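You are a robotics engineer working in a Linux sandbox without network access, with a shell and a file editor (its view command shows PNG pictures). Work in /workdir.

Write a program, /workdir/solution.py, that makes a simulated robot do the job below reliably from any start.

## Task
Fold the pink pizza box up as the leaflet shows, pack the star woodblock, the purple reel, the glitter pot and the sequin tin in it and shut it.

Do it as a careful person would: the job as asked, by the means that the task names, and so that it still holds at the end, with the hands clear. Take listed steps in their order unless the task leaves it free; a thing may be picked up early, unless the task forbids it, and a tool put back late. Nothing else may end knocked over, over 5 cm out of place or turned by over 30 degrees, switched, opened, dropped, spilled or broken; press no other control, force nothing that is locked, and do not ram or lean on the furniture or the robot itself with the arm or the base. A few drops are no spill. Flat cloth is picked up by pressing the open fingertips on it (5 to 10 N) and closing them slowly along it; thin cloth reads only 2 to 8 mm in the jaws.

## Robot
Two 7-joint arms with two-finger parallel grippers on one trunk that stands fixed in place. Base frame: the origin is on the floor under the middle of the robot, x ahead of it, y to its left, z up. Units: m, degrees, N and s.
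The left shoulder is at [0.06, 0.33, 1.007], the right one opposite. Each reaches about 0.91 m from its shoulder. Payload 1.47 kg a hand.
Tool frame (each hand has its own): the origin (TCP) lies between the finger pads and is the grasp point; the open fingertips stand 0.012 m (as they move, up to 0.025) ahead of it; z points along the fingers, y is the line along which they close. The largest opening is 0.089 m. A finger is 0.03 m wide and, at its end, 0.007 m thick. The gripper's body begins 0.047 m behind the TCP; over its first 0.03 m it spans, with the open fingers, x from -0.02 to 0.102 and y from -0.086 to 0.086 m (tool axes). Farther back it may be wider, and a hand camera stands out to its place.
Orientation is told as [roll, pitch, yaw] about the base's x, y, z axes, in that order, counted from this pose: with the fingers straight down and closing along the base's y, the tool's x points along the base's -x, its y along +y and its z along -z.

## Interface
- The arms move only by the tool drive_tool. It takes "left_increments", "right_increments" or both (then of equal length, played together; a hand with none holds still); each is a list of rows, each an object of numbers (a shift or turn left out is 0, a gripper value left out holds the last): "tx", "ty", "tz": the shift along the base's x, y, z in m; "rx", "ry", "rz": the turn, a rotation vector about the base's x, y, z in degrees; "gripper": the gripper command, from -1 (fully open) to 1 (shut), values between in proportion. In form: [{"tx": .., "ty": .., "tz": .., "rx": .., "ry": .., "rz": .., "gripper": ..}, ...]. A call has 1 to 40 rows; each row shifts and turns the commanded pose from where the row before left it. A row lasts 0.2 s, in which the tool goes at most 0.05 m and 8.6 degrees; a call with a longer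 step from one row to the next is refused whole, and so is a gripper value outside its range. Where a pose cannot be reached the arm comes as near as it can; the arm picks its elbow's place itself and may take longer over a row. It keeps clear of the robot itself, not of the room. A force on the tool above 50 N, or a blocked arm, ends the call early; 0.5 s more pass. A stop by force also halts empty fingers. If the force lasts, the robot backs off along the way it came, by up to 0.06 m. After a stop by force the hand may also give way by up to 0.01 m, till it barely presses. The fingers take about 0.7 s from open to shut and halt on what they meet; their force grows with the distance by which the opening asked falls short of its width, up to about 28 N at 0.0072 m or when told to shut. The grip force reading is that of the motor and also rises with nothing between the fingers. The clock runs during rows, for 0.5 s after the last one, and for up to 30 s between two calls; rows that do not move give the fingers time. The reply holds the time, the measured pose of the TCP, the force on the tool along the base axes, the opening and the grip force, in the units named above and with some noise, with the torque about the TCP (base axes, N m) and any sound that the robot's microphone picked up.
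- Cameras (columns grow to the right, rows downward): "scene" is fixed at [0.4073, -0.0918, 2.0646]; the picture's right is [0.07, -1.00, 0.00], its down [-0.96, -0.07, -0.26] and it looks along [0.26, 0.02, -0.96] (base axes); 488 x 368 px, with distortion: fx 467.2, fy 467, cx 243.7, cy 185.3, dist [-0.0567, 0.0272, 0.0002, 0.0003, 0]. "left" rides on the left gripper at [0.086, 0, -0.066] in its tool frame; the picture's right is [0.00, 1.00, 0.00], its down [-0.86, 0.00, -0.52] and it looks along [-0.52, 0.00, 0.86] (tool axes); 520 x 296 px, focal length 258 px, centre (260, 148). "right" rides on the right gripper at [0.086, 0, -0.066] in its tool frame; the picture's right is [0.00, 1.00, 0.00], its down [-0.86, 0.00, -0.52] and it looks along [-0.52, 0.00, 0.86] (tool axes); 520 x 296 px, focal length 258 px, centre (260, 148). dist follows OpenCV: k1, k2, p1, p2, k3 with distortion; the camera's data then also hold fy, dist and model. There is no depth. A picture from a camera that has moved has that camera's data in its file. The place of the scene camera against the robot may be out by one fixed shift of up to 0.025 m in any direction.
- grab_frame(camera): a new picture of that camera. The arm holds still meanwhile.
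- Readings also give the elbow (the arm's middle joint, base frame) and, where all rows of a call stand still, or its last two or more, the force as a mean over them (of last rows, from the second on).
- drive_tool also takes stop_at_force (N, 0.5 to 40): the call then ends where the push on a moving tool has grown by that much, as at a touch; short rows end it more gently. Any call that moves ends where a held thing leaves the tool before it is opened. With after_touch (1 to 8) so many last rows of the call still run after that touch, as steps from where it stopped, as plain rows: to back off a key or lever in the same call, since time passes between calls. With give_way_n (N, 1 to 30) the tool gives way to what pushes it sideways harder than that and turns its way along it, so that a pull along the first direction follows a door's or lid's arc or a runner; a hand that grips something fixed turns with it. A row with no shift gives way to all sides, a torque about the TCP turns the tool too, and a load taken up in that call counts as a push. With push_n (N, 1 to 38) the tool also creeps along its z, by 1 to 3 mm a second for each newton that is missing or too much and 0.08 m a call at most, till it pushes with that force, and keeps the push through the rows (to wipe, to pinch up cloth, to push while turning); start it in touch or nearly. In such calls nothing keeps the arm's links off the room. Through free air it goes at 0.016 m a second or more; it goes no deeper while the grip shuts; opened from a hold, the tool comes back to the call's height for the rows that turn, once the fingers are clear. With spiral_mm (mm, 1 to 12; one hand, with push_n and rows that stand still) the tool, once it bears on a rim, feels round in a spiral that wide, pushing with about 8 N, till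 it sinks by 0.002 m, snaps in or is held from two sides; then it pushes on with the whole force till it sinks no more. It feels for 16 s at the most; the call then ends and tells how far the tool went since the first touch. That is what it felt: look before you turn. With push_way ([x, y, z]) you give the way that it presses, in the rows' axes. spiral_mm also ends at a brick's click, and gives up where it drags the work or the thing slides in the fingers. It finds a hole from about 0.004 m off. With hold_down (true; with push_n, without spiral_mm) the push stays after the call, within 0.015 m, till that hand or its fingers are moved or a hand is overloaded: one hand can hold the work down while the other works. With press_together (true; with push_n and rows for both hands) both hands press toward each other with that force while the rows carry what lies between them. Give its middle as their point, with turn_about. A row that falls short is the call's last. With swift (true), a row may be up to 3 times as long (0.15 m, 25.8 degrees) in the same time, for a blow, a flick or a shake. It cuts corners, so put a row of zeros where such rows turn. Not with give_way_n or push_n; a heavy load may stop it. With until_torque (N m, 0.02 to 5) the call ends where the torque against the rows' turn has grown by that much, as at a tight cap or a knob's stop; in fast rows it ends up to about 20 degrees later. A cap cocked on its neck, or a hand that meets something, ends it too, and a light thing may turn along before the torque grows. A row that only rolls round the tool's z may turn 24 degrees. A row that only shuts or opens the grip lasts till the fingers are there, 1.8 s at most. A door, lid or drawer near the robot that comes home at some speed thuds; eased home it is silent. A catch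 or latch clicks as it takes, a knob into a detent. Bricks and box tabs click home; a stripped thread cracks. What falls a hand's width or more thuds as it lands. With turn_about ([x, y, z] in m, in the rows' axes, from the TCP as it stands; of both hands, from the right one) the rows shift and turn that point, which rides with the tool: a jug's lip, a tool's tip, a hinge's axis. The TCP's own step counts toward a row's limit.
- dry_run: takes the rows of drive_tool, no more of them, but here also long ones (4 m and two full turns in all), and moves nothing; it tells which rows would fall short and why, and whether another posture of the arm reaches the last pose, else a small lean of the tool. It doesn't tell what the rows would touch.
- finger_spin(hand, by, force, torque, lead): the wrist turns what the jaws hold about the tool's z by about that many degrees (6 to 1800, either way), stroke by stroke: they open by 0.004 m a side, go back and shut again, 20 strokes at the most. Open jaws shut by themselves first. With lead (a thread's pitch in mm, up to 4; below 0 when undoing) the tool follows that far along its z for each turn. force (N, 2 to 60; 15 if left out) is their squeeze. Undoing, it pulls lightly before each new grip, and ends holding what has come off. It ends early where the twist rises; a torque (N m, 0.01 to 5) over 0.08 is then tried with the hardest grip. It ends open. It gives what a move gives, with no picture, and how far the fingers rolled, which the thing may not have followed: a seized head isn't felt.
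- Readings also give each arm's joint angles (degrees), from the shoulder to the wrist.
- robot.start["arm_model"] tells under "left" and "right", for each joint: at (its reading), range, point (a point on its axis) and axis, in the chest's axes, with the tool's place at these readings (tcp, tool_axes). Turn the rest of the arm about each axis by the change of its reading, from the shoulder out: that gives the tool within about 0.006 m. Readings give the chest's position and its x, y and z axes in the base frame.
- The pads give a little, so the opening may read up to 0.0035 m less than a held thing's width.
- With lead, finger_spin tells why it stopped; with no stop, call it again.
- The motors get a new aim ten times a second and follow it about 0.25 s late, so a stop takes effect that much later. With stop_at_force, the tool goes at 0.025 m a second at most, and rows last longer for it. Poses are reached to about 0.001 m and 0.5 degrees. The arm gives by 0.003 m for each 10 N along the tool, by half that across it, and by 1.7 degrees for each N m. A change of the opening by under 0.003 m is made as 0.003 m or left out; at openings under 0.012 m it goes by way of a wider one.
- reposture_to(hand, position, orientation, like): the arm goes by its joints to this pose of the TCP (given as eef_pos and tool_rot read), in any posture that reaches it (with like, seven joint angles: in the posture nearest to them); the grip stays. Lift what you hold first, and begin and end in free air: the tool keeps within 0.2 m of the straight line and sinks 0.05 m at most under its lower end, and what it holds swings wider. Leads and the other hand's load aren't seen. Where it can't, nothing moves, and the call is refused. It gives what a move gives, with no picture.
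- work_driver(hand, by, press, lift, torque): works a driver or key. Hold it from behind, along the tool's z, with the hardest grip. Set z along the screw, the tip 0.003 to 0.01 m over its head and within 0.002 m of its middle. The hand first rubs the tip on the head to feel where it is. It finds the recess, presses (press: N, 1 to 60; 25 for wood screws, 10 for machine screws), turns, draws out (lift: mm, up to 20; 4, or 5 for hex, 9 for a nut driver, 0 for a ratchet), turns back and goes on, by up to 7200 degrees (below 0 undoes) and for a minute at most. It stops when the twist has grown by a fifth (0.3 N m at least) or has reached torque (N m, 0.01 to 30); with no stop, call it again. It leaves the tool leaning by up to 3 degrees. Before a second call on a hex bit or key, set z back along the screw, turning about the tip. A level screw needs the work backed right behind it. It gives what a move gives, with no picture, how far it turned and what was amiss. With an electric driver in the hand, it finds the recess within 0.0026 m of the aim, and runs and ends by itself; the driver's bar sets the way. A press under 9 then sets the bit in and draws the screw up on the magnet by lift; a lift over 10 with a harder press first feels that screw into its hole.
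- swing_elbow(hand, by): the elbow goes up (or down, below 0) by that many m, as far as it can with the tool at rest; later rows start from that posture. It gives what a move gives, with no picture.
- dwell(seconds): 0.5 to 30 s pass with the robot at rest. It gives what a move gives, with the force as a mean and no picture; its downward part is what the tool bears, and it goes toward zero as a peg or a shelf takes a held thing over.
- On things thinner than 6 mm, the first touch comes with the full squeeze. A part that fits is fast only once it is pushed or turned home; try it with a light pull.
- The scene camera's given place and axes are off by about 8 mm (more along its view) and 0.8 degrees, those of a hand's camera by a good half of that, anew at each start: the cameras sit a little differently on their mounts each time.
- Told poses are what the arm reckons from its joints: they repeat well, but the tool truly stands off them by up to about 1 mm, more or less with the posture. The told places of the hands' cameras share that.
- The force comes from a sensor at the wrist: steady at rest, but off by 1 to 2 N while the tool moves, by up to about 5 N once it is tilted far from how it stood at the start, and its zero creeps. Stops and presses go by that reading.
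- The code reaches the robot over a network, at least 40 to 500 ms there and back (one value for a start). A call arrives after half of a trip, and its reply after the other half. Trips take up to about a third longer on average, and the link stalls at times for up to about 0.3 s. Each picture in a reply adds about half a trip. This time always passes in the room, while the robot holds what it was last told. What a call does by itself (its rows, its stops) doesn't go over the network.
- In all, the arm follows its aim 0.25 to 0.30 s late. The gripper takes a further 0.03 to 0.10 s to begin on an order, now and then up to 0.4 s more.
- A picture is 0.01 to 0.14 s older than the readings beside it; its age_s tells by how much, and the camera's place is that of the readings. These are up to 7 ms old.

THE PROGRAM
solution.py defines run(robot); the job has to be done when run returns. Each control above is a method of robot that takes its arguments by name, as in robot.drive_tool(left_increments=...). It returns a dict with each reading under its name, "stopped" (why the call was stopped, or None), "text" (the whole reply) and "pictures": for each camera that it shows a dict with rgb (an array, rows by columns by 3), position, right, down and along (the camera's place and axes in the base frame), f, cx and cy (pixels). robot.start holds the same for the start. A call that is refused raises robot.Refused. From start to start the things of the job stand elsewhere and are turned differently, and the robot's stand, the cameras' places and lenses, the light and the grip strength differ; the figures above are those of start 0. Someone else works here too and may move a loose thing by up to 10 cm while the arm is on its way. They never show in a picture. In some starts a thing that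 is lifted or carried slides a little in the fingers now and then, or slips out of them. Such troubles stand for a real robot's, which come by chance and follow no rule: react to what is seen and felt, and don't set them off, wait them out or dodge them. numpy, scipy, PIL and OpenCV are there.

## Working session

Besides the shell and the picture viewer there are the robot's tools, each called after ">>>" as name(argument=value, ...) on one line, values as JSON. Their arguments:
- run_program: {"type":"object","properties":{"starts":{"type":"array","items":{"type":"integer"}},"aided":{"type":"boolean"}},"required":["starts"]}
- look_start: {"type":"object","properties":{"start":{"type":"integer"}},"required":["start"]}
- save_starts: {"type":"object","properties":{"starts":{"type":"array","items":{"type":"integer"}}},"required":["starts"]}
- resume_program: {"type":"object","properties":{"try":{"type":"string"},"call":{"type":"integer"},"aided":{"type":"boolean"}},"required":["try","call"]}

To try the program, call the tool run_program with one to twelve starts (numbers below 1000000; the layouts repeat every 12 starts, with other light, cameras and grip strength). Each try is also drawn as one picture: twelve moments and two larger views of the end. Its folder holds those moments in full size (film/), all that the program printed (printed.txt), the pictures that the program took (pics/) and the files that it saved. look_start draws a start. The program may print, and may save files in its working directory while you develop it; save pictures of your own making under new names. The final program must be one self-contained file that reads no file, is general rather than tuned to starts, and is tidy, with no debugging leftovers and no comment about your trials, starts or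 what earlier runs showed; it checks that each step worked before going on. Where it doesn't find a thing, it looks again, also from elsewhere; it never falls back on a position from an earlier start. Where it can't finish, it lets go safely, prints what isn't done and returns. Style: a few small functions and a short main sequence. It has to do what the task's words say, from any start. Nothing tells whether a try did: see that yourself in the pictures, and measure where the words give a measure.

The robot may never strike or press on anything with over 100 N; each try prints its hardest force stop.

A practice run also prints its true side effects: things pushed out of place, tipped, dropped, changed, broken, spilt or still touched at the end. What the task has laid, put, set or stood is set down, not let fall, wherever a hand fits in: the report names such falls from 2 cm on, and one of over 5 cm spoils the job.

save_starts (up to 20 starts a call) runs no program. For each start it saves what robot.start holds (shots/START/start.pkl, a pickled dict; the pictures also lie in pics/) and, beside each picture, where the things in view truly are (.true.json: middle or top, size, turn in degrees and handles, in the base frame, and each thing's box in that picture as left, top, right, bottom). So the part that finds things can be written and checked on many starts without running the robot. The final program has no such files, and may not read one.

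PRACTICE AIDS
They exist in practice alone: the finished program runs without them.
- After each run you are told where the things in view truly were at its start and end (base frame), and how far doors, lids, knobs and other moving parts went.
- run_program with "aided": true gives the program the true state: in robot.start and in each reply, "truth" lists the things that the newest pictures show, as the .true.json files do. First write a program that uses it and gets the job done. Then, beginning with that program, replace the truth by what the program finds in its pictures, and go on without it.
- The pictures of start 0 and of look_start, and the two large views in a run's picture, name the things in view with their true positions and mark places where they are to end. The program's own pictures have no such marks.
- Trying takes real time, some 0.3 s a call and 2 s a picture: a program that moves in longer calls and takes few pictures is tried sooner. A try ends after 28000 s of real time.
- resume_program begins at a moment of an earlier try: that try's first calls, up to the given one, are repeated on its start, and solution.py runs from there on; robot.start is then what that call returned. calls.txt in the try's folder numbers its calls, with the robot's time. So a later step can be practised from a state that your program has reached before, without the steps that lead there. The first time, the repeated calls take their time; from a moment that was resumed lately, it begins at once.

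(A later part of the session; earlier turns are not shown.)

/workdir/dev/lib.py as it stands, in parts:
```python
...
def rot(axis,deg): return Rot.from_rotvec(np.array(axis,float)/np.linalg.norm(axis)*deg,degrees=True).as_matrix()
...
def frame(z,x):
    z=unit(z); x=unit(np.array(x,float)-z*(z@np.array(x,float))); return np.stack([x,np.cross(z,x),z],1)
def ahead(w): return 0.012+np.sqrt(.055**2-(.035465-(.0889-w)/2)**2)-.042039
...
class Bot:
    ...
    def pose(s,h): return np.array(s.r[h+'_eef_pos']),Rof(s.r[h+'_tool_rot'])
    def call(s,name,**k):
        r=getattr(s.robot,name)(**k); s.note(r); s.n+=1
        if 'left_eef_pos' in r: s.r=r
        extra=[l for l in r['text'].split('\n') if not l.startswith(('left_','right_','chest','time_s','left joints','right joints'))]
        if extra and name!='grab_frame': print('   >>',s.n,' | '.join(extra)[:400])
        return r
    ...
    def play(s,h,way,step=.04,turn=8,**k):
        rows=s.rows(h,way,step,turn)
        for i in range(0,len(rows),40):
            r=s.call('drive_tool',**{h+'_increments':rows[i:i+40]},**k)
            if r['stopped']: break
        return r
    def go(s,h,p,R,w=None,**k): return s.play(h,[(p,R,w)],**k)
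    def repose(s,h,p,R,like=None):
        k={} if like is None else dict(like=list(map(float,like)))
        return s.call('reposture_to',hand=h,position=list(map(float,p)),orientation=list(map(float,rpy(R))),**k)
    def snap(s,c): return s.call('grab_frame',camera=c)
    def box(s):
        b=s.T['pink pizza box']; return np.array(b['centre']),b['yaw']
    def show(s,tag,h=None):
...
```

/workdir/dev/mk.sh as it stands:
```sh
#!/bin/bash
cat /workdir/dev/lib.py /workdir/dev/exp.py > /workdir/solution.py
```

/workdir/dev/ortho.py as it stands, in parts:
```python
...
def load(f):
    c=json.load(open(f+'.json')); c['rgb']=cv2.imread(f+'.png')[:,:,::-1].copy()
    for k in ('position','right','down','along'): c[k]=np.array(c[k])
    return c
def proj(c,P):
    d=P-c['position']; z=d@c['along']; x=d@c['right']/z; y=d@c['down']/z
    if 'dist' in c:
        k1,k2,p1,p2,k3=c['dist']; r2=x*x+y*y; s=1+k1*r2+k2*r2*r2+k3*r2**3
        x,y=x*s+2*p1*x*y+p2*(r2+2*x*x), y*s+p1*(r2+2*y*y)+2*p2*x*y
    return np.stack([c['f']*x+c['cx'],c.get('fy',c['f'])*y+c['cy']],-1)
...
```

```bash
cd /workdir; cat > dev/exp.py <<'EOF'
def run(robot):
    b=Bot(robot); c,_=b.box(); c[2]=.74; B=rot(UP,10.3); X,Y=B[:,0],B[:,1]
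    P=lambda x,y,z:c+B@np.array([x,y,z])
    w=.085; a=3.5
    RR=rot(Y,-a)@frame(-UP,-Y); sg=np.sign(RR[:,1]@X)
    tcp=lambda e,R,w:e-R[:,2]*ahead(w)+sg*R[:,1]*w/2
    def say(tag):
        p,R=b.pose('right'); e=(p+R[:,2]*ahead(w)-sg*R[:,1]*w/2-c)@B
        print(tag,np.round(e*1000,1),np.round(np.array(b.r['right_ft_force'])@B,1),b.T['left side']['now'],b.T['pink pizza box']['centre'],b.T['pink pizza box']['tilt'])
    y=-.04; b.snap('right'); say('s')
    b.go('right',tcp(P(-.125,y,.008),RR,w),RR,w)
    p,_=b.pose('right'); b.go('right',p-UP*.02,RR,stop_at_force=3,step=.002); say('touch')
    b.call('drive_tool',right_increments=[{'tz':-.001},{},{}]); say('press')
    b.call('drive_tool',right_increments=[{}]*12,push_n=9,push_way=list(X)); say('in')
    b.call('drive_tool',right_increments=[dict(tz=.003)]*5,push_n=8,push_way=list(X)); say('lift')
    x0=b.T['left side']['pivot']; x0=((np.array(x0)-c)@B)[0]
    h=.016
    if b.T['left side']['now']<8: return
    for ang in (45,70,90,110,130,150):
        x=x0-(h-.0015)/np.tan(np.radians(ang))-.0015/np.sin(np.radians(ang))
        b.play('right',[(tcp(P(x,y,h),RR,w),RR)],step=.004); say(f'to {ang}')
        b.play('right',[(tcp(P(x0-.042,y,h),RR,w),RR)],step=.008)
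        say('back')
    b.snap('right')
    for i in range(3): b.call('dwell',seconds=10); say('wait')
EOF
dev/mk.sh
```

```text
(no output)
```

>>> resume_program(try="005_start0", call=7, aided=true)

```text
start 0: the program ran to its end; ended at 25 s after 6 calls; force stops 0; side effects: kit box is still touched; picture: runs/009_start0/film.png
truly, at the start (base frame, m): pink pizza box middle [0.672, -0.222, 0.741], turned 10.0 degrees; star woodblock middle [0.779, 0.016, 0.752], turned -37.0 degrees; pink pizza box inside top [0.672, -0.22, 0.743], turned 10.0 degrees; purple reel middle [0.697, 0.182, 0.75], turned -25.0 degrees; glitter pot middle [0.612, 0.229, 0.752], turned 99.0 degrees; sequin tin middle [0.882, -0.176, 0.75], turned -95.0 degrees; pink pizza box left back ear middle [0.554, -0.137, 0.741], turned to 0.0 degrees (shut 90.0, open 0.0); pink pizza box left side middle [0.573, -0.24, 0.741], turned to 0.0 degrees (shut 90.0, open 0.0); pink pizza box left lid wing middle [0.545, -0.033, 0.741], turned to 0.0 degrees (shut 90.0, open 0.0); pink pizza box left front ear middle [0.592, -0.345, 0.741], turned to 0.0 degrees (shut 90.0, open 0.0); pink pizza box back wall middle [0.653, -0.118, 0.741], turned to -0.0 degrees (shut 90.0, open 0.0); pink pizza box lid middle [0.635, -0.019, 0.741], turned to 0.0 degrees (shut 90.0, open 0.0); pink pizza box lid flap middle [0.618, 0.075, 0.741], turned to 0.0 degrees (shut 90.0, open 0.0); pink pizza box front wall middle [0.691, -0.326, 0.741], turned to -0.0 degrees (shut 90.0, open 0.0); pink pizza box wall top middle [0.695, -0.348, 0.741], turned to 0.0 degrees (shut 90.0, open 0.0); pink pizza box inner wall middle [0.699, -0.37, 0.741], turned to 0.0 degrees (shut 90.0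, open 0.0)
truly, at the end (base frame, m): pink pizza box middle [0.68, -0.223, 0.741], turned 12.0 degrees; star woodblock middle [0.779, 0.016, 0.752], turned -37.0 degrees; pink pizza box inside top [0.68, -0.221, 0.743], turned 12.0 degrees; purple reel middle [0.697, 0.182, 0.75], turned -25.0 degrees; glitter pot middle [0.612, 0.229, 0.752], turned 99.0 degrees; sequin tin middle [0.882, -0.176, 0.75], turned -95.0 degrees; pink pizza box back wall middle [0.658, -0.12, 0.742], turned to 0.0 degrees (shut 90.0, open 0.0); pink pizza box left side middle [0.582, -0.244, 0.742], turned to 0.7 degrees (shut 90.0, open 0.0); pink pizza box left front ear middle [0.604, -0.348, 0.742], turned to 0.0 degrees (shut 90.0, open 0.0); pink pizza box left back ear middle [0.56, -0.141, 0.742], turned to 0.0 degrees (shut 90.0, open 0.0); pink pizza box front wall middle [0.702, -0.327, 0.742], turned to 0.0 degrees (shut 90.0, open 0.0); pink pizza box wall top middle [0.707, -0.348, 0.742], turned to -0.0 degrees (shut 90.0, open 0.0); pink pizza box right back ear middle [0.756, -0.1, 0.742], turned to 0.0 degrees (shut 90.0, open 0.0); pink pizza box inner wall middle [0.712, -0.37, 0.742], turned to -0.0 degrees (shut 90.0, open 0.0); pink pizza box lid middle [0.637, -0.021, 0.742], turned to -0.0 degrees (shut 90.0, open 0.0); pink pizza box right side middle [0.779, -0.202, 0.742], turned to 0.0 degrees (shut 90.0, open 0.0)
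truly, parts that move: pink pizza box left back ear turns from 90 (shut) to 0 (open) degrees: 0 at the start, 0 to 0 on the way, 0 at the end; pink pizza box left side turns from 90 (shut) to 0 (open) degrees: 0 at the start, 0 to 0.7 on the way, 0.7 at the end; pink pizza box left lid wing turns from 90 (shut) to 0 (open) degrees: 0 at the start, 0 to 0 on the way, 0 at the end; pink pizza box left front ear turns from 90 (shut) to 0 (open) degrees: 0 at the start, 0 to 0 on the way, 0 at the end; pink pizza box back wall turns from 90 (shut) to 0 (open) degrees: -0 at the start, -0 to -0 on the way, 0 at the end; pink pizza box lid turns from 90 (shut) to 0 (open) degrees: 0 at the start, 0 to 0 on the way, -0 at the end; pink pizza box lid flap turns from 90 (shut) to 0 (open) degrees: 0 at the start, 0 to 0 on the way, 0 at the end; pink pizza box front wall turns from 90 (shut) to 0 (open) degrees: -0 at the start, -0 to -0 on the way, 0 at the end
s [-153.2  -36.7   16. ] [-0.2  0.1  0.2] 0.0 [0.675, -0.225, 0.741] 0
   >> 3 stopped in row 6 (right hand): the force on the tool changed by as much as was asked; the commanded pose now lies on the row's line, as far along as the tool got
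touch [-124.4  -39.2    0.6] [-0.3 -0.   0.5] 0.0 [0.675, -0.225, 0.741] 0
press [-124.6  -39.5    0.4] [0.5 0.3 1.8] 0.0 [0.675, -0.225, 0.741] 0
in [-113.4  -40.8   -0.4] [-6.9 -0.1  3.7] 0.0 [0.679, -0.224, 0.741] 0
lift [-107.3  -39.3   14. ] [-0.2  0.2  0. ] 0.7 [0.68, -0.223, 0.741] 0
```

```bash
cd /workdir; cat > dev/exp.py <<'EOF'
def run(robot):
    b=Bot(robot); c,_=b.box(); c[2]=.74; B=rot(UP,10.3); X,Y=B[:,0],B[:,1]
    P=lambda x,y,z:c+B@np.array([x,y,z])
    RL=frame(-UP-1.2*Y+.5*X,UP)
    b.repose('left',P(.0,.1,.15),RL)
    tip=P(.0,.0,.003); b.go('left',tip+UP*.018-RL[:,2]*ahead(0),RL,0)
    p,_=b.pose('left'); b.go('left',p-UP*.03,RL,stop_at_force=3,step=.004); b.show('touch','left')
    b.call('drive_tool',left_increments=[{}]*8,push_n=30,hold_down=True,push_way=[0,0,-1]); b.show('hold','left')
    c,_=b.box(); c[2]=.74
    w=.04; a=7
    RR=rot(Y,-a)@frame(-UP+.3*Y,-Y); sg=np.sign(RR[:,1]@X)
    RR=rot(Y,-a)@frame(-UP,-Y)
    tcp=lambda e,R,w:e-R[:,2]*ahead(w)+sg*R[:,1]*w/2
    def say(tag):
        p,R=b.pose('right'); e=(p+R[:,2]*ahead(w)-sg*R[:,1]*w/2-c)@B
        print(tag,np.round(e*1000,1),np.round(np.array(b.r['right_ft_force'])@B,1),b.T['left side']['now'],b.T['pink pizza box']['centre'],b.T['pink pizza box']['tilt'])
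    y=-.025
    b.repose('right',P(-.13,y-.05,.12),RR)
    b.go('right',tcp(P(-.127,y,.008),RR,w),RR,w); b.snap('right'); b.go('right',tcp(P(-.126,y,.006),RR,w),RR,w)
    p,_=b.pose('right'); b.go('right',p-UP*.02,RR,stop_at_force=3,step=.002); say('touch')
    b.call('drive_tool',right_increments=[{'tz':-.001},{},{}]); say('press')
    b.call('drive_tool',right_increments=[{}]*16,push_n=10,push_way=list(X)); say('in')
    for i in range(12):
        b.call('drive_tool',right_increments=[dict(tz=.001),{},{}],push_n=10,push_way=list(X)); say('lift')
        if abs(np.array(b.r['right_ft_force'])@X)<1: break
EOF
dev/mk.sh
```

```text
(no output)
```

>>> run_program(starts=[0], aided=true)

```text
start 0: the program ran to its end; ended at 41 s after 23 calls; force stops 0; side effects: kit box is still touched; kit box left side is still touched; picture: runs/010_start0/film.png
truly, at the start (base frame, m): pink pizza box middle [0.672, -0.222, 0.741], turned 10.0 degrees; star woodblock middle [0.779, 0.016, 0.752], turned -37.0 degrees; pink pizza box inside top [0.672, -0.22, 0.743], turned 10.0 degrees; purple reel middle [0.697, 0.182, 0.75], turned -25.0 degrees; glitter pot middle [0.612, 0.229, 0.752], turned 99.0 degrees; sequin tin middle [0.882, -0.176, 0.75], turned -95.0 degrees; pink pizza box left back ear middle [0.554, -0.137, 0.741], turned to 0.0 degrees (shut 90.0, open 0.0); pink pizza box left side middle [0.573, -0.24, 0.741], turned to 0.0 degrees (shut 90.0, open 0.0); pink pizza box left lid wing middle [0.545, -0.033, 0.741], turned to 0.0 degrees (shut 90.0, open 0.0); pink pizza box left front ear middle [0.592, -0.345, 0.741], turned to 0.0 degrees (shut 90.0, open 0.0); pink pizza box back wall middle [0.653, -0.118, 0.741],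 turned to -0.0 degrees (shut 90.0, open 0.0); pink pizza box lid middle [0.635, -0.019, 0.741], turned to 0.0 degrees (shut 90.0, open 0.0); pink pizza box lid flap middle [0.618, 0.075, 0.741], turned to 0.0 degrees (shut 90.0, open 0.0); pink pizza box front wall middle [0.691, -0.326, 0.741], turned to -0.0 degrees (shut 90.0, open 0.0); pink pizza box wall top middle [0.695, -0.348, 0.741], turned to 0.0 degrees (shut 90.0, open 0.0); pink pizza box inner wall middle [0.699, -0.37, 0.741], turned to 0.0 degrees (shut 90.0, open 0.0)
truly, at the end (base frame, m): pink pizza box middle [0.682, -0.227, 0.741], turned 11.0 degrees; star woodblock middle [0.779, 0.016, 0.752], turned -37.0 degrees; pink pizza box inside top [0.682, -0.226, 0.743], turned 11.0 degrees; purple reel middle [0.697, 0.182, 0.75], turned -25.0 degrees; glitter pot middle [0.612, 0.229, 0.752], turned 99.0 degrees; sequin tin middle [0.882, -0.176, 0.75], turned -95.0 degrees; pink pizza box left side middle [0.583, -0.246, 0.745], turned to 10.2 degrees (shut 90.0, open 0.0); pink pizza box left front ear middle [0.603, -0.35, 0.745], turned to 0.0 degrees (shut 90.0, open 0.0); pink pizza box back wall middle [0.663, -0.123, 0.741], turned to 0.0 degrees (shut 90.0, open 0.0); pink pizza box right side middle [0.781, -0.209, 0.742], turned to 0.0 degrees (shut 90.0, open 0.0); pink pizza box front wall middle [0.701, -0.331, 0.742], turned to 0.0 degrees (shut 90.0, open 0.0); pink pizza box left back ear middle [0.564, -0.142, 0.745], turned to 0.0 degrees (shut 90.0, open 0.0); pink pizza box right back ear middle [0.761, -0.106, 0.742], turned to 0.1 degrees (shut 90.0, open 0.0); pink pizza box wall top middle [0.705, -0.353, 0.742], turned to -0.0 degrees (shut 90.0, open 0.0); pink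 pizza box inner wall middle [0.709, -0.375, 0.742], turned to -0.0 degrees (shut 90.0, open 0.0); pink pizza box right front ear middle [0.8, -0.314, 0.742], turned to 0.0 degrees (shut 90.0, open 0.0)
truly, parts that move: pink pizza box left back ear turns from 90 (shut) to 0 (open) degrees: 0 at the start, 0 to 0 on the way, 0 at the end; pink pizza box left side turns from 90 (shut) to 0 (open) degrees: 0 at the start, 0 to 10.2 on the way, 10.2 at the end; pink pizza box left lid wing turns from 90 (shut) to 0 (open) degrees: 0 at the start, 0 to 0 on the way, 0 at the end; pink pizza box left front ear turns from 90 (shut) to 0 (open) degrees: 0 at the start, 0 to 0 on the way, 0 at the end; pink pizza box back wall turns from 90 (shut) to 0 (open) degrees: -0 at the start, -0 to -0 on the way, 0 at the end; pink pizza box lid turns from 90 (shut) to 0 (open) degrees: 0 at the start, 0 to 0 on the way, 0 at the end; pink pizza box lid flap turns from 90 (shut) to 0 (open) degrees: 0 at the start, 0 to 0 on the way, 0 at the end; pink pizza box front wall turns from 90 (shut) to 0 (open) degrees: -0 at the start, -0 to -0 on the way, 0 at the end
   >> 3 stopped in row 4 (left hand): the force on the tool changed by as much as was asked; the commanded pose now lies on the row's line, as far along as the tool got
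[3] t=6.2 touch L p=[0.6618, -0.2063, 0.7695] r=[-0.4, 52.4, 122.4] F=[-0.1, 0.6, 0.9] w=0.0 g=22.5
        [([0.672, -0.222, 0.741], 10.0, 0)] {}
[4] t=8.6 hold L p=[0.665, -0.2098, 0.7686] r=[-1.2, 54.3, 121.6] F=[-8.3, 8.1, 29.9] w=0.0 g=21.5
        [([0.676, -0.226, 0.741], 10.0, 0)] {}
   >> 9 stopped in row 5 (right hand): the force on the tool changed by as much as was asked; the commanded pose now lies on the row's line, as far along as the tool got
touch [-125.5  -24.4    0.9] [ 0.2 -0.3  1.5] 0.0 [0.677, -0.227, 0.741] 0
press [-125.4  -24.7    0.9] [-0.8  0.8  1.8] 0.0 [0.677, -0.227, 0.741] 0
in [-116.3  -25.9    0.5] [-10.2   0.4   6.5] -0.0 [0.678, -0.227, 0.741] 0
lift [-116.1  -26.1    0.5] [-9.5  0.3  4.7] -0.0 [0.678, -0.227, 0.741] 0
lift [-116.   -26.2    0.5] [-8.7 -1.1  2.6] 0.0 [0.678, -0.227, 0.741] 0
lift [-115.6  -26.     0.6] [-9.5 -1.2  1.1] 0.0 [0.679, -0.227, 0.741] 0
lift [-115.2  -26.3    1. ] [-8.3 -1.3 -0.5] 0.5 [0.679, -0.227, 0.741] 0
lift [-113.5  -27.     1.5] [-8.2 -1.4 -0.1] 0.9 [0.681, -0.227, 0.741] 0
lift [-113.4  -27.     2.4] [-8.6 -2.3 -0.9] 2.3 [0.681, -0.227, 0.741] 0
lift [-113.   -27.1    2.9] [-9.9 -2.2 -0.8] 3.0 [0.681, -0.227, 0.741] 0
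lift [-112.6  -26.8    3.9] [-8.8 -2.2 -1.2] 4.7 [0.681, -0.227, 0.741] 0
lift [-112.4  -26.9    4.1] [-9.9 -2.2 -1.1] 5.0 [0.682, -0.227, 0.741] 0
lift [-112.2  -26.8    5.5] [-9.8 -2.2 -1.4] 7.0 [0.682, -0.227, 0.741] 0
lift [-111.9  -27.     6.6] [-9.8 -2.1 -1.6] 8.6 [0.682, -0.227, 0.741] 0
lift [-111.6  -26.8    7.6] [-8.3 -2.2 -2.4] 10.2 [0.682, -0.227, 0.741] 0
```

```bash
cd /workdir; cat > dev/exp.py <<'EOF'
def run(robot):
    b=Bot(robot); c,_=b.box(); c[2]=.74; B=rot(UP,11); X,Y=B[:,0],B[:,1]
    P=lambda x,y,z:c+B@np.array([x,y,z])
    w=.04; a=7
    RR=b.pose('right')[1]; sg=np.sign(RR[:,1]@X)
    tcp=lambda e,R,w:e-R[:,2]*ahead(w)+sg*R[:,1]*w/2
    def say(tag):
        p,R=b.pose('right'); e=(p+R[:,2]*ahead(w)-sg*R[:,1]*w/2-c)@B
        print(tag,np.round(e*1000,1),np.round(np.array(b.r['right_ft_force'])@B,1),b.T['left side']['now'],b.T['pink pizza box']['centre'],b.T['pink pizza box']['tilt'])
    y=-.026; b.snap('right')
    for i in range(3):
        b.call('drive_tool',right_increments=[dict(tz=.001)]*3+[{},{}],push_n=8,push_way=list(X)); say('lift')
    x0=b.T['left side']['pivot']; x0=((np.array(x0)-c)@B)[0]
    h=.018
    for ang in (45,70,90,110,130,150):
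        x=x0-(h-.0015)/np.tan(np.radians(ang))-.0015/np.sin(np.radians(ang))
        if ang>60: w=.07
        b.play('right',[(tcp(P(x,y,h),RR,w),RR,w)],step=.004); b.call('drive_tool',right_increments=[{}]*3); say(f'to {ang}')
        b.play('right',[(tcp(P(x0-.034,y,h-.008),RR,w),RR)],step=.008)
        say('back')
    b.snap('right')
    for i in range(3): b.call('dwell',seconds=10); say('wait')
EOF
dev/mk.sh
```

```text
(no output)
```

>>> resume_program(try="010_start0", call=23, aided=true)

```text
start 0: the program ran to its end; ended at 119 s after 26 calls; force stops 0; side effects: kit box is still touched; picture: runs/011_start0/film.png
truly, at the start (base frame, m): pink pizza box middle [0.672, -0.222, 0.741], turned 10.0 degrees; star woodblock middle [0.779, 0.016, 0.752], turned -37.0 degrees; pink pizza box inside top [0.672, -0.22, 0.743], turned 10.0 degrees; purple reel middle [0.697, 0.182, 0.75], turned -25.0 degrees; glitter pot middle [0.612, 0.229, 0.752], turned 99.0 degrees; sequin tin middle [0.882, -0.176, 0.75], turned -95.0 degrees; pink pizza box left back ear middle [0.554, -0.137, 0.741], turned to 0.0 degrees (shut 90.0, open 0.0); pink pizza box left side middle [0.573, -0.24, 0.741], turned to 0.0 degrees (shut 90.0, open 0.0); pink pizza box left lid wing middle [0.545, -0.033, 0.741], turned to 0.0 degrees (shut 90.0, open 0.0); pink pizza box left front ear middle [0.592, -0.345, 0.741], turned to 0.0 degrees (shut 90.0, open 0.0); pink pizza box back wall middle [0.653, -0.118, 0.741], turned to -0.0 degrees (shut 90.0, open 0.0); pink pizza box lid middle [0.635, -0.019, 0.741], turned to 0.0 degrees (shut 90.0, open 0.0); pink pizza box lid flap middle [0.618, 0.075, 0.741], turned to 0.0 degrees (shut 90.0,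 open 0.0); pink pizza box front wall middle [0.691, -0.326, 0.741], turned to -0.0 degrees (shut 90.0, open 0.0); pink pizza box wall top middle [0.695, -0.348, 0.741], turned to 0.0 degrees (shut 90.0, open 0.0); pink pizza box inner wall middle [0.699, -0.37, 0.741], turned to 0.0 degrees (shut 90.0, open 0.0)
truly, at the end (base frame, m): pink pizza box middle [0.682, -0.228, 0.741], turned 11.0 degrees; star woodblock middle [0.779, 0.016, 0.752], turned -37.0 degrees; pink pizza box inside top [0.682, -0.226, 0.743], turned 11.0 degrees; purple reel middle [0.697, 0.182, 0.75], turned -25.0 degrees; glitter pot middle [0.612, 0.229, 0.752], turned 99.0 degrees; sequin tin middle [0.882, -0.176, 0.75], turned -95.0 degrees; pink pizza box left side middle [0.583, -0.246, 0.741], turned to 0.0 degrees (shut 90.0, open 0.0); pink pizza box left front ear middle [0.603, -0.351, 0.742], turned to 0.0 degrees (shut 90.0, open 0.0); pink pizza box back wall middle [0.663, -0.124, 0.741], turned to 0.0 degrees (shut 90.0, open 0.0); pink pizza box right side middle [0.781, -0.209, 0.742], turned to 0.0 degrees (shut 90.0, open 0.0); pink pizza box front wall middle [0.701, -0.332, 0.742], turned to 0.0 degrees (shut 90.0, open 0.0); pink pizza box left back ear middle [0.564, -0.143, 0.742], turned to 0.0 degrees (shut 90.0, open 0.0); pink pizza box wall top middle [0.706, -0.354, 0.742], turned to -0.0 degrees (shut 90.0, open 0.0); pink pizza box right back ear middle [0.761, -0.106, 0.742], turned to 0.1 degrees (shut 90.0, open 0.0); pink pizza box inner wall middle [0.71, -0.376, 0.742], turned to -0.0 degrees (shut 90.0, open 0.0); pink pizza box right front ear middle [0.8, -0.314, 0.742], turned to 0.0 degrees (shut 90.0, open 0.0)
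truly, parts that move: pink pizza box left back ear turns from 90 (shut) to 0 (open) degrees: 0 at the start, 0 to 0 on the way, 0 at the end; pink pizza box left side turns from 90 (shut) to 0 (open) degrees: 0 at the start, 0 to 10.2 on the way, 0 at the end; pink pizza box left lid wing turns from 90 (shut) to 0 (open) degrees: 0 at the start, 0 to 0 on the way, 0 at the end; pink pizza box left front ear turns from 90 (shut) to 0 (open) degrees: 0 at the start, 0 to 0 on the way, 0 at the end; pink pizza box back wall turns from 90 (shut) to 0 (open) degrees: -0 at the start, -0 to -0 on the way, 0 at the end; pink pizza box lid turns from 90 (shut) to 0 (open) degrees: 0 at the start, 0 to 0 on the way, 0 at the end; pink pizza box lid flap turns from 90 (shut) to 0 (open) degrees: 0 at the start, 0 to 0 on the way, 0 at the end; pink pizza box front wall turns from 90 (shut) to 0 (open) degrees: -0 at the start, -0 to -0 on the way, 0 at the end
lift [-104.8  -21.3   14.6] [-0.1  0.1  0.1] -0.0 [0.682, -0.227, 0.741] 0
lift [-87.5 -21.2  17.7] [-0.1 -0.1  0.3] -0.0 [0.682, -0.227, 0.741] 0
lift [-70.8 -21.4  20.6] [0.3 0.  0.3] 0.0 [0.682, -0.227, 0.741] 0
to 45 [-99.8 -25.7  17.5] [-0.1  0.1  0.2] 0.0 [0.682, -0.227, 0.741] 0
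back [-115.1  -26.8   10.1] [0.1 0.2 0.2] 0.0 [0.682, -0.227, 0.741] 0
to 70 [-88.8 -25.6  17.8] [0.2 0.3 0.3] 0.0 [0.682, -0.227, 0.741] 0
back [-116.   -25.7    9.9] [0.2 0.1 0.1] 0.0 [0.682, -0.227, 0.741] 0
to 90 [-82.8 -26.1  18.2] [0.1 0.3 0.4] 0.0 [0.682, -0.227, 0.741] 0
back [-114.7  -25.8   10.1] [0.1 0.4 0.4] 0.0 [0.682, -0.227, 0.741] 0
to 110 [-77.6 -26.1  18. ] [0.1 0.4 0.4] 0.0 [0.682, -0.227, 0.741] 0
back [-115.6  -26.8   10.5] [-0.2  0.2  0.2] 0.0 [0.682, -0.227, 0.741] 0
to 130 [-68.7 -26.3  17.7] [-0.   0.4  0.2] 0.0 [0.682, -0.227, 0.741] 0
back [-115.5  -25.2    9.6] [0.2 0.1 0.3] 0.0 [0.682, -0.228, 0.741] 0
to 150 [-58.1 -26.6  15.2] [-9.4 -0.1  0.9] 0.0 [0.682, -0.228, 0.741] 0
back [-112.7  -24.5   12.8] [0.2 0.2 0.1] 0.0 [0.682, -0.228, 0.741] 0
wait [-112.9  -24.4   12.3] [0.2 0.3 0.2] 0.0 [0.682, -0.228, 0.741] 0
wait [-112.9  -24.4   12.3] [0.4 0.4 0.3] 0.0 [0.682, -0.228, 0.741] 0
wait [-112.9  -24.4   12.3] [0.2 0.6 0.2] 0.0 [0.682, -0.228, 0.741] 0
```

```bash
cd /workdir; cat > dev/exp.py <<'EOF'
def run(robot):
    b=Bot(robot); c,_=b.box(); c[2]=.74; B=rot(UP,10.5); X,Y=B[:,0],B[:,1]
    P=lambda x,y,z:c+B@np.array([x,y,z])
    w=.04; a=7
    RR=b.pose('right')[1]; sg=np.sign(RR[:,1]@X)
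    tcp=lambda e,R,w:e-R[:,2]*ahead(w)+sg*R[:,1]*w/2
    def say(tag):
        p,R=b.pose('right'); e=(p+R[:,2]*ahead(w)-sg*R[:,1]*w/2-c)@B
        print(tag,np.round(e*1000,1),np.round(np.array(b.r['right_ft_force'])@B,1),b.T['left side']['now'],b.T['pink pizza box']['centre'],b.T['pink pizza box']['tilt'])
    y=-.026; b.snap('right')
    b.call('drive_tool',right_increments=[{}]*10,push_n=16,push_way=list(X)); say('in')
    b.call('drive_tool',right_increments=[dict(tz=.0015)]*8,push_n=16,push_way=list(X)); say('lift')
    for i in range(2):
        b.call('drive_tool',right_increments=[dict(tz=.001)]*3,push_n=16,push_way=list(X)); say('lift')
        if b.T['left side']['now']>30: break
    if b.T['left side']['now']<8: return
    x0=b.T['left side']['pivot']; x0=((np.array(x0)-c)@B)[0]
    h=.018
    for ang in (45,70,90,110,130,150):
        x=x0-(h-.0015)/np.tan(np.radians(ang))-.0015/np.sin(np.radians(ang))
        if ang>60: w=.06
        b.play('right',[(tcp(P(x,y,h),RR,w),RR,w)],step=.004); b.call('drive_tool',right_increments=[{}]*3); say(f'to {ang}')
        b.play('right',[(tcp(P(x0-.034,y,h-.012),RR,w),RR)],step=.008)
        say('back')
    b.snap('right')
    for i in range(3): b.call('dwell',seconds=10); say('wait')
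EOF
dev/mk.sh
```

```text
(no output)
```

>>> resume_program(try="010_start0", call=10, aided=true)

```text
start 0: the program ran to its end; ended at 28 s after 5 calls; force stops 0; side effects: kit box is still touched; picture: runs/012_start0/film.png
truly, at the start (base frame, m): pink pizza box middle [0.672, -0.222, 0.741], turned 10.0 degrees; star woodblock middle [0.779, 0.016, 0.752], turned -37.0 degrees; pink pizza box inside top [0.672, -0.22, 0.743], turned 10.0 degrees; purple reel middle [0.697, 0.182, 0.75], turned -25.0 degrees; glitter pot middle [0.612, 0.229, 0.752], turned 99.0 degrees; sequin tin middle [0.882, -0.176, 0.75], turned -95.0 degrees; pink pizza box left back ear middle [0.554, -0.137, 0.741], turned to 0.0 degrees (shut 90.0, open 0.0); pink pizza box left side middle [0.573, -0.24, 0.741], turned to 0.0 degrees (shut 90.0, open 0.0); pink pizza box left lid wing middle [0.545, -0.033, 0.741], turned to 0.0 degrees (shut 90.0, open 0.0); pink pizza box left front ear middle [0.592, -0.345, 0.741], turned to 0.0 degrees (shut 90.0, open 0.0); pink pizza box back wall middle [0.653, -0.118, 0.741], turned to -0.0 degrees (shut 90.0, open 0.0); pink pizza box lid middle [0.635, -0.019, 0.741], turned to 0.0 degrees (shut 90.0, open 0.0); pink pizza box lid flap middle [0.618, 0.075, 0.741], turned to 0.0 degrees (shut 90.0, open 0.0); pink pizza box front wall middle [0.691, -0.326, 0.741], turned to -0.0 degrees (shut 90.0, open 0.0); pink pizza box wall top middle [0.695, -0.348, 0.741], turned to 0.0 degrees (shut 90.0, open 0.0); pink pizza box inner wall middle [0.699, -0.37, 0.741], turned to 0.0 degrees (shut 90.0, open 0.0)
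truly, at the end (base frame, m): pink pizza box middle [0.684, -0.226, 0.741], turned 11.0 degrees; star woodblock middle [0.779, 0.016, 0.752], turned -37.0 degrees; pink pizza box inside top [0.684, -0.225, 0.743], turned 11.0 degrees; purple reel middle [0.697, 0.182, 0.75], turned -25.0 degrees; glitter pot middle [0.612, 0.229, 0.752], turned 99.0 degrees; sequin tin middle [0.882, -0.176, 0.75], turned -95.0 degrees; pink pizza box left side middle [0.585, -0.246, 0.742], turned to 1.1 degrees (shut 90.0, open 0.0); pink pizza box back wall middle [0.663, -0.122, 0.741], turned to 0.0 degrees (shut 90.0, open 0.0); pink pizza box front wall middle [0.704, -0.33, 0.742], turned to 0.1 degrees (shut 90.0, open 0.0); pink pizza box left front ear middle [0.606, -0.35, 0.742], turned to 0.1 degrees (shut 90.0, open 0.0); pink pizza box right side middle [0.783, -0.207, 0.742], turned to 0.0 degrees (shut 90.0, open 0.0); pink pizza box wall top middle [0.709, -0.352, 0.742], turned to -0.0 degrees (shut 90.0, open 0.0); pink pizza box left back ear middle [0.565, -0.143, 0.742], turned to 0.1 degrees (shut 90.0, open 0.0); pink pizza box right back ear middle [0.762, -0.104, 0.742], turned to 0.1 degrees (shut 90.0, open 0.0); pink pizza box inner wall middle [0.713, -0.374, 0.742], turned to -0.0 degrees (shut 90.0, open 0.0); pink pizza box right front ear middle [0.803, -0.311, 0.742], turned to 0.0 degrees (shut 90.0, open 0.0)
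truly, parts that move: pink pizza box left back ear turns from 90 (shut) to 0 (open) degrees: 0 at the start, 0 to 0.1 on the way, 0.1 at the end; pink pizza box left side turns from 90 (shut) to 0 (open) degrees: 0 at the start, 0 to 1.1 on the way, 1.1 at the end; pink pizza box left lid wing turns from 90 (shut) to 0 (open) degrees: 0 at the start, 0 to 0 on the way, 0 at the end; pink pizza box left front ear turns from 90 (shut) to 0 (open) degrees: 0 at the start, 0 to 0.1 on the way, 0.1 at the end; pink pizza box back wall turns from 90 (shut) to 0 (open) degrees: -0 at the start, -0 to -0 on the way, 0 at the end; pink pizza box lid turns from 90 (shut) to 0 (open) degrees: 0 at the start, 0 to 0 on the way, 0 at the end; pink pizza box lid flap turns from 90 (shut) to 0 (open) degrees: 0 at the start, 0 to 0 on the way, 0 at the end; pink pizza box front wall turns from 90 (shut) to 0 (open) degrees: -0 at the start, -0 to 0.1 on the way, 0.1 at the end
in [-113.4  -25.2    0.3] [-13.2  -0.2   8. ] -0.0 [0.681, -0.227, 0.741] 0
lift [-95.6 -22.9  11.8] [-0.1  0.2  0. ] 1.1 [0.684, -0.226, 0.741] 0
lift [-77.3 -23.1  14.6] [-0.   0.3  0.2] 1.1 [0.684, -0.226, 0.741] 0
lift [-59.2 -22.9  17.2] [-0.1  0.3  0.2] 1.1 [0.684, -0.226, 0.741] 0
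```

```bash
cd /workdir; cat > dev/top.py <<'EOF'
import sys; sys.path.insert(0,'dev')
from ortho import *
tiles=[]
for s in range(12):
    c=load(f'shots/{s}/pics/000_scene')
    res=.003
    xs=np.arange(1.2,.3,-res); ys=np.arange(.75,-.85,-res)
    Y,X=np.meshgrid(ys,xs); uv=(proj(c,np.stack([X,Y,0*X+.74],-1))-.5).astype(np.float32)
    im=cv2.remap(c['rgb'],uv[...,0],uv[...,1],cv2.INTER_CUBIC)
    for x in np.arange(.4,1.2,.1):
        i=int(round((1.2-x)/res)); im[i,::4]=(0,0,255); cv2.putText(im,'%.1f'%x,(0,i),0,.35,(0,0,255))
    for y in np.arange(-.8,.75,.2):
        j=int(round((.75-y)/res)); im[::4,j]=(0,0,255); cv2.putText(im,'%.1f'%y,(j,10),0,.35,(0,0,255))
    cv2.putText(im,str(s),(30,290),0,.8,(255,0,0),2)
    tiles.append(im)
cv2.imwrite('a.png',np.vstack([np.hstack(tiles[i:i+3]) for i in range(0,12,3)])[:,:,::-1])
EOF
python3 dev/top.py
```

```text
(no output)
```

View /workdir/a.png

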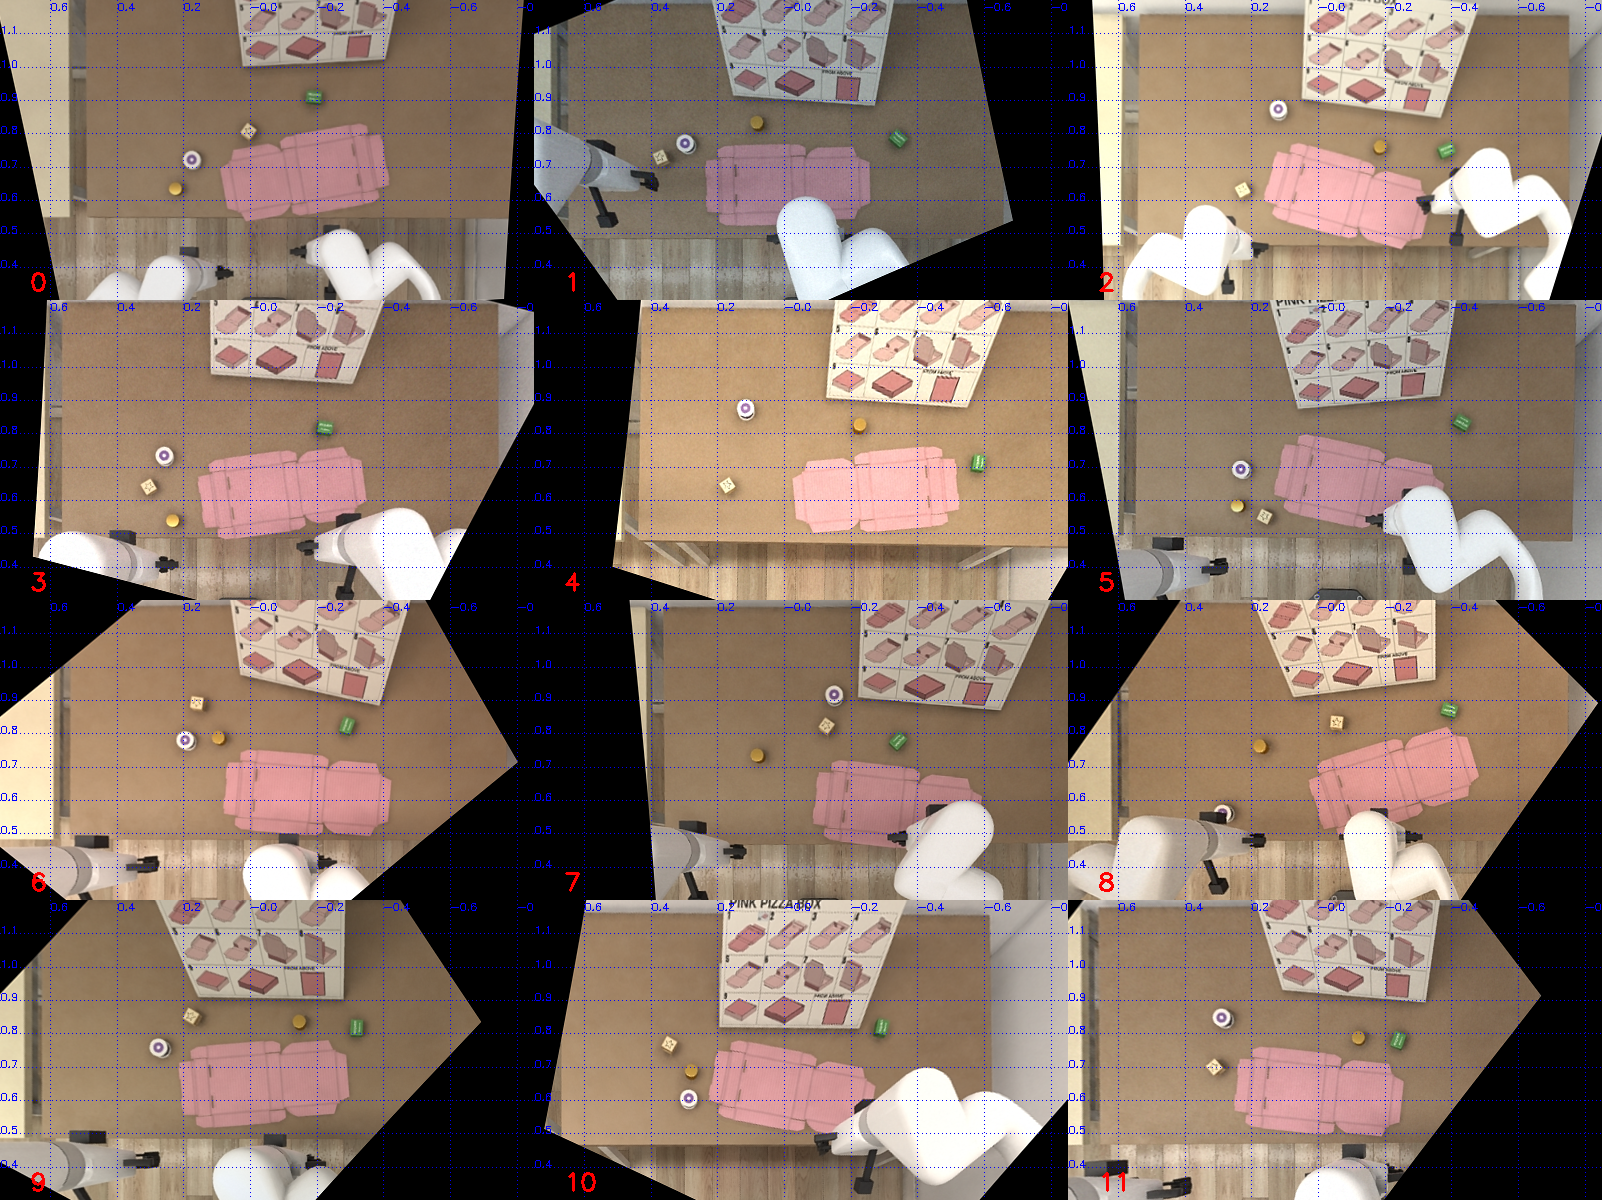

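```bash
cd /workdir; cat > dev/top2.py <<'EOF'
import sys; sys.path.insert(0,'dev')
from ortho import *
tiles=[]
for s,cam in ((1,'right'),(0,'right'),(9,'right'),(2,'left')):
    c=load(f'shots/{s}/pics/000_{cam}')
    res=.001
    xs=np.arange(.7,.4,-res); ys=np.arange(.3,-.4,-res)
    Y,X=np.meshgrid(ys,xs); uv=(proj(c,np.stack([X,Y,0*X+.74],-1))-.5).astype(np.float32)
    im=cv2.remap(c['rgb'],uv[...,0],uv[...,1],cv2.INTER_CUBIC)
    for x in np.arange(.42,.7,.02):
        i=int(round((.7-x)/res)); im[i,::8]=(0,0,255); cv2.putText(im,'%.2f'%x,(0,i),0,.35,(0,0,255))
    tiles.append(im)
cv2.imwrite('a.png',np.vstack([np.hstack(tiles[i:i+2]) for i in range(0,4,2)])[:,:,::-1])
EOF
python3 dev/top2.py
```

```text
(no output)
```

View /workdir/a.png

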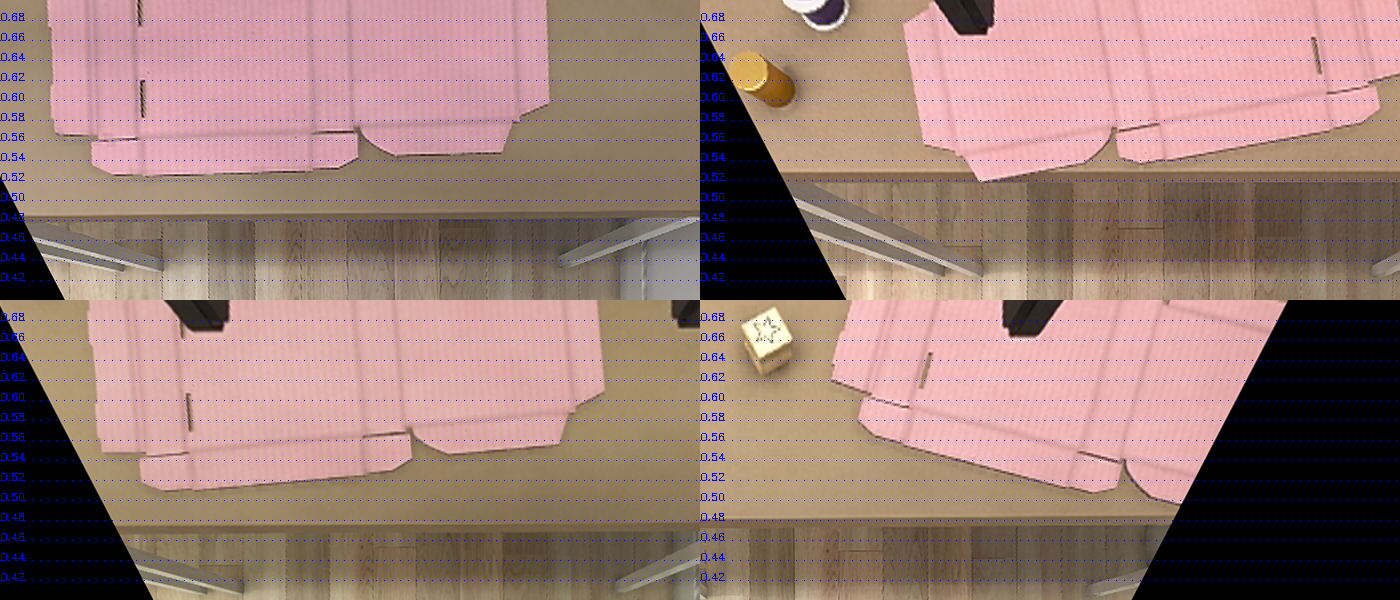

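```bash
cd /workdir; cat > dev/exp.py <<'EOF'
def run(robot):
    b=Bot(robot); c,_=b.box(); c[2]=.74; X=np.array([1.,0,0]); Y=np.array([0,1.,0])
    RV=frame(-UP,-Y)
    b.go('right',[.5,-.25,.95],b.pose('right')[1])
    RL=frame(-UP,X); w=.08
    b.repose('left',[.63,.02,.86],RL); b.go('left',[.63,.0,.755+ahead(w)],RL,w)
    p,_=b.pose('left'); b.go('left',p-UP*.03,RL,stop_at_force=3,step=.003)
    b.call('drive_tool',left_increments=[{}]*3+[dict(tx=-.007)]*10,push_n=8,push_way=[0,0,-1]); b.show('drag','left')
    p,_=b.pose('left'); b.go('left',p+UP*.08,RL); b.snap('left'); b.show('up','left')
    c,yaw=b.box(); c[2]=.74; B=rot(UP,yaw-180); X,Y=B[:,0],B[:,1]
    P=lambda x,y,z:c+B@np.array([x,y,z])
    RL=frame(-UP+1.4*X,Y)
    b.repose('left',P(-.16,.05,.08),RL)
    RR=frame(-UP+.45*Y,-X)
    RR=frame(-UP+.45*Y,X)
    b.repose('right',P(0,-.1,.12),RR); b.go('right',P(-.01,-.03,.02)-RR[:,2]*ahead(0),RR,0)
    p,_=b.pose('right'); b.go('right',p-UP*.03,RR,stop_at_force=3,step=.003)
    b.call('drive_tool',right_increments=[{}]*8,push_n=20,hold_down=True,push_way=[0,0,-1]); b.show('hold','right')
    c,yaw=b.box(); c[2]=.74
    sg=np.sign(RL[2,1]); tcp=lambda e:e-RL[:,2]*ahead(0)-sg*RL[:,1]*.007
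    def say(tag):
        p,R=b.pose('left'); e=(p+R[:,2]*ahead(0)+sg*R[:,1]*.007-c)@B; F=np.array(b.r['left_ft_force'])@B-F0
        print(tag,np.round(e*1000,1),np.round(F,1),'M %.3f'%((e[0]+.0815)*F[2]-(e[2]-.0015)*F[0]),b.T['right side']['now'],b.T['pink pizza box']['centre'],b.T['pink pizza box']['tilt'])
    y=.04
    b.play('left',[(tcp(P(-.135,y,.02)),RL,0),(tcp(P(-.135,y,-.015)),RL),(tcp(P(-.11,y,-.015)),RL)]); b.snap('left'); F0=np.array(b.r['left_ft_force'])@B
    def at(a,r=.028):
        a=np.radians(a); return (tcp(P(-.0815-r*np.cos(a)-.0015*np.sin(a),y,.0015+r*np.sin(a)-.0015*np.cos(a))),RL)
    now=-20
    def to(a):
        nonlocal now
        b.play('left',[at(t) for t in np.linspace(now,a,int(abs(a-now)/10)+2)[1:]]+[at(a)]*2); now=a
    for a in (-10,0,10,20,30,40,50): to(a); say(a)
    to(0); say('back')
    for a in (70,90,110,130,150):
        to(a); say(a); to(a-30); say('  -30'); to(10); say('  back')
    for i in range(3): b.call('dwell',seconds=10); say('wait')
EOF
dev/mk.sh
```

```text
(no output)
```

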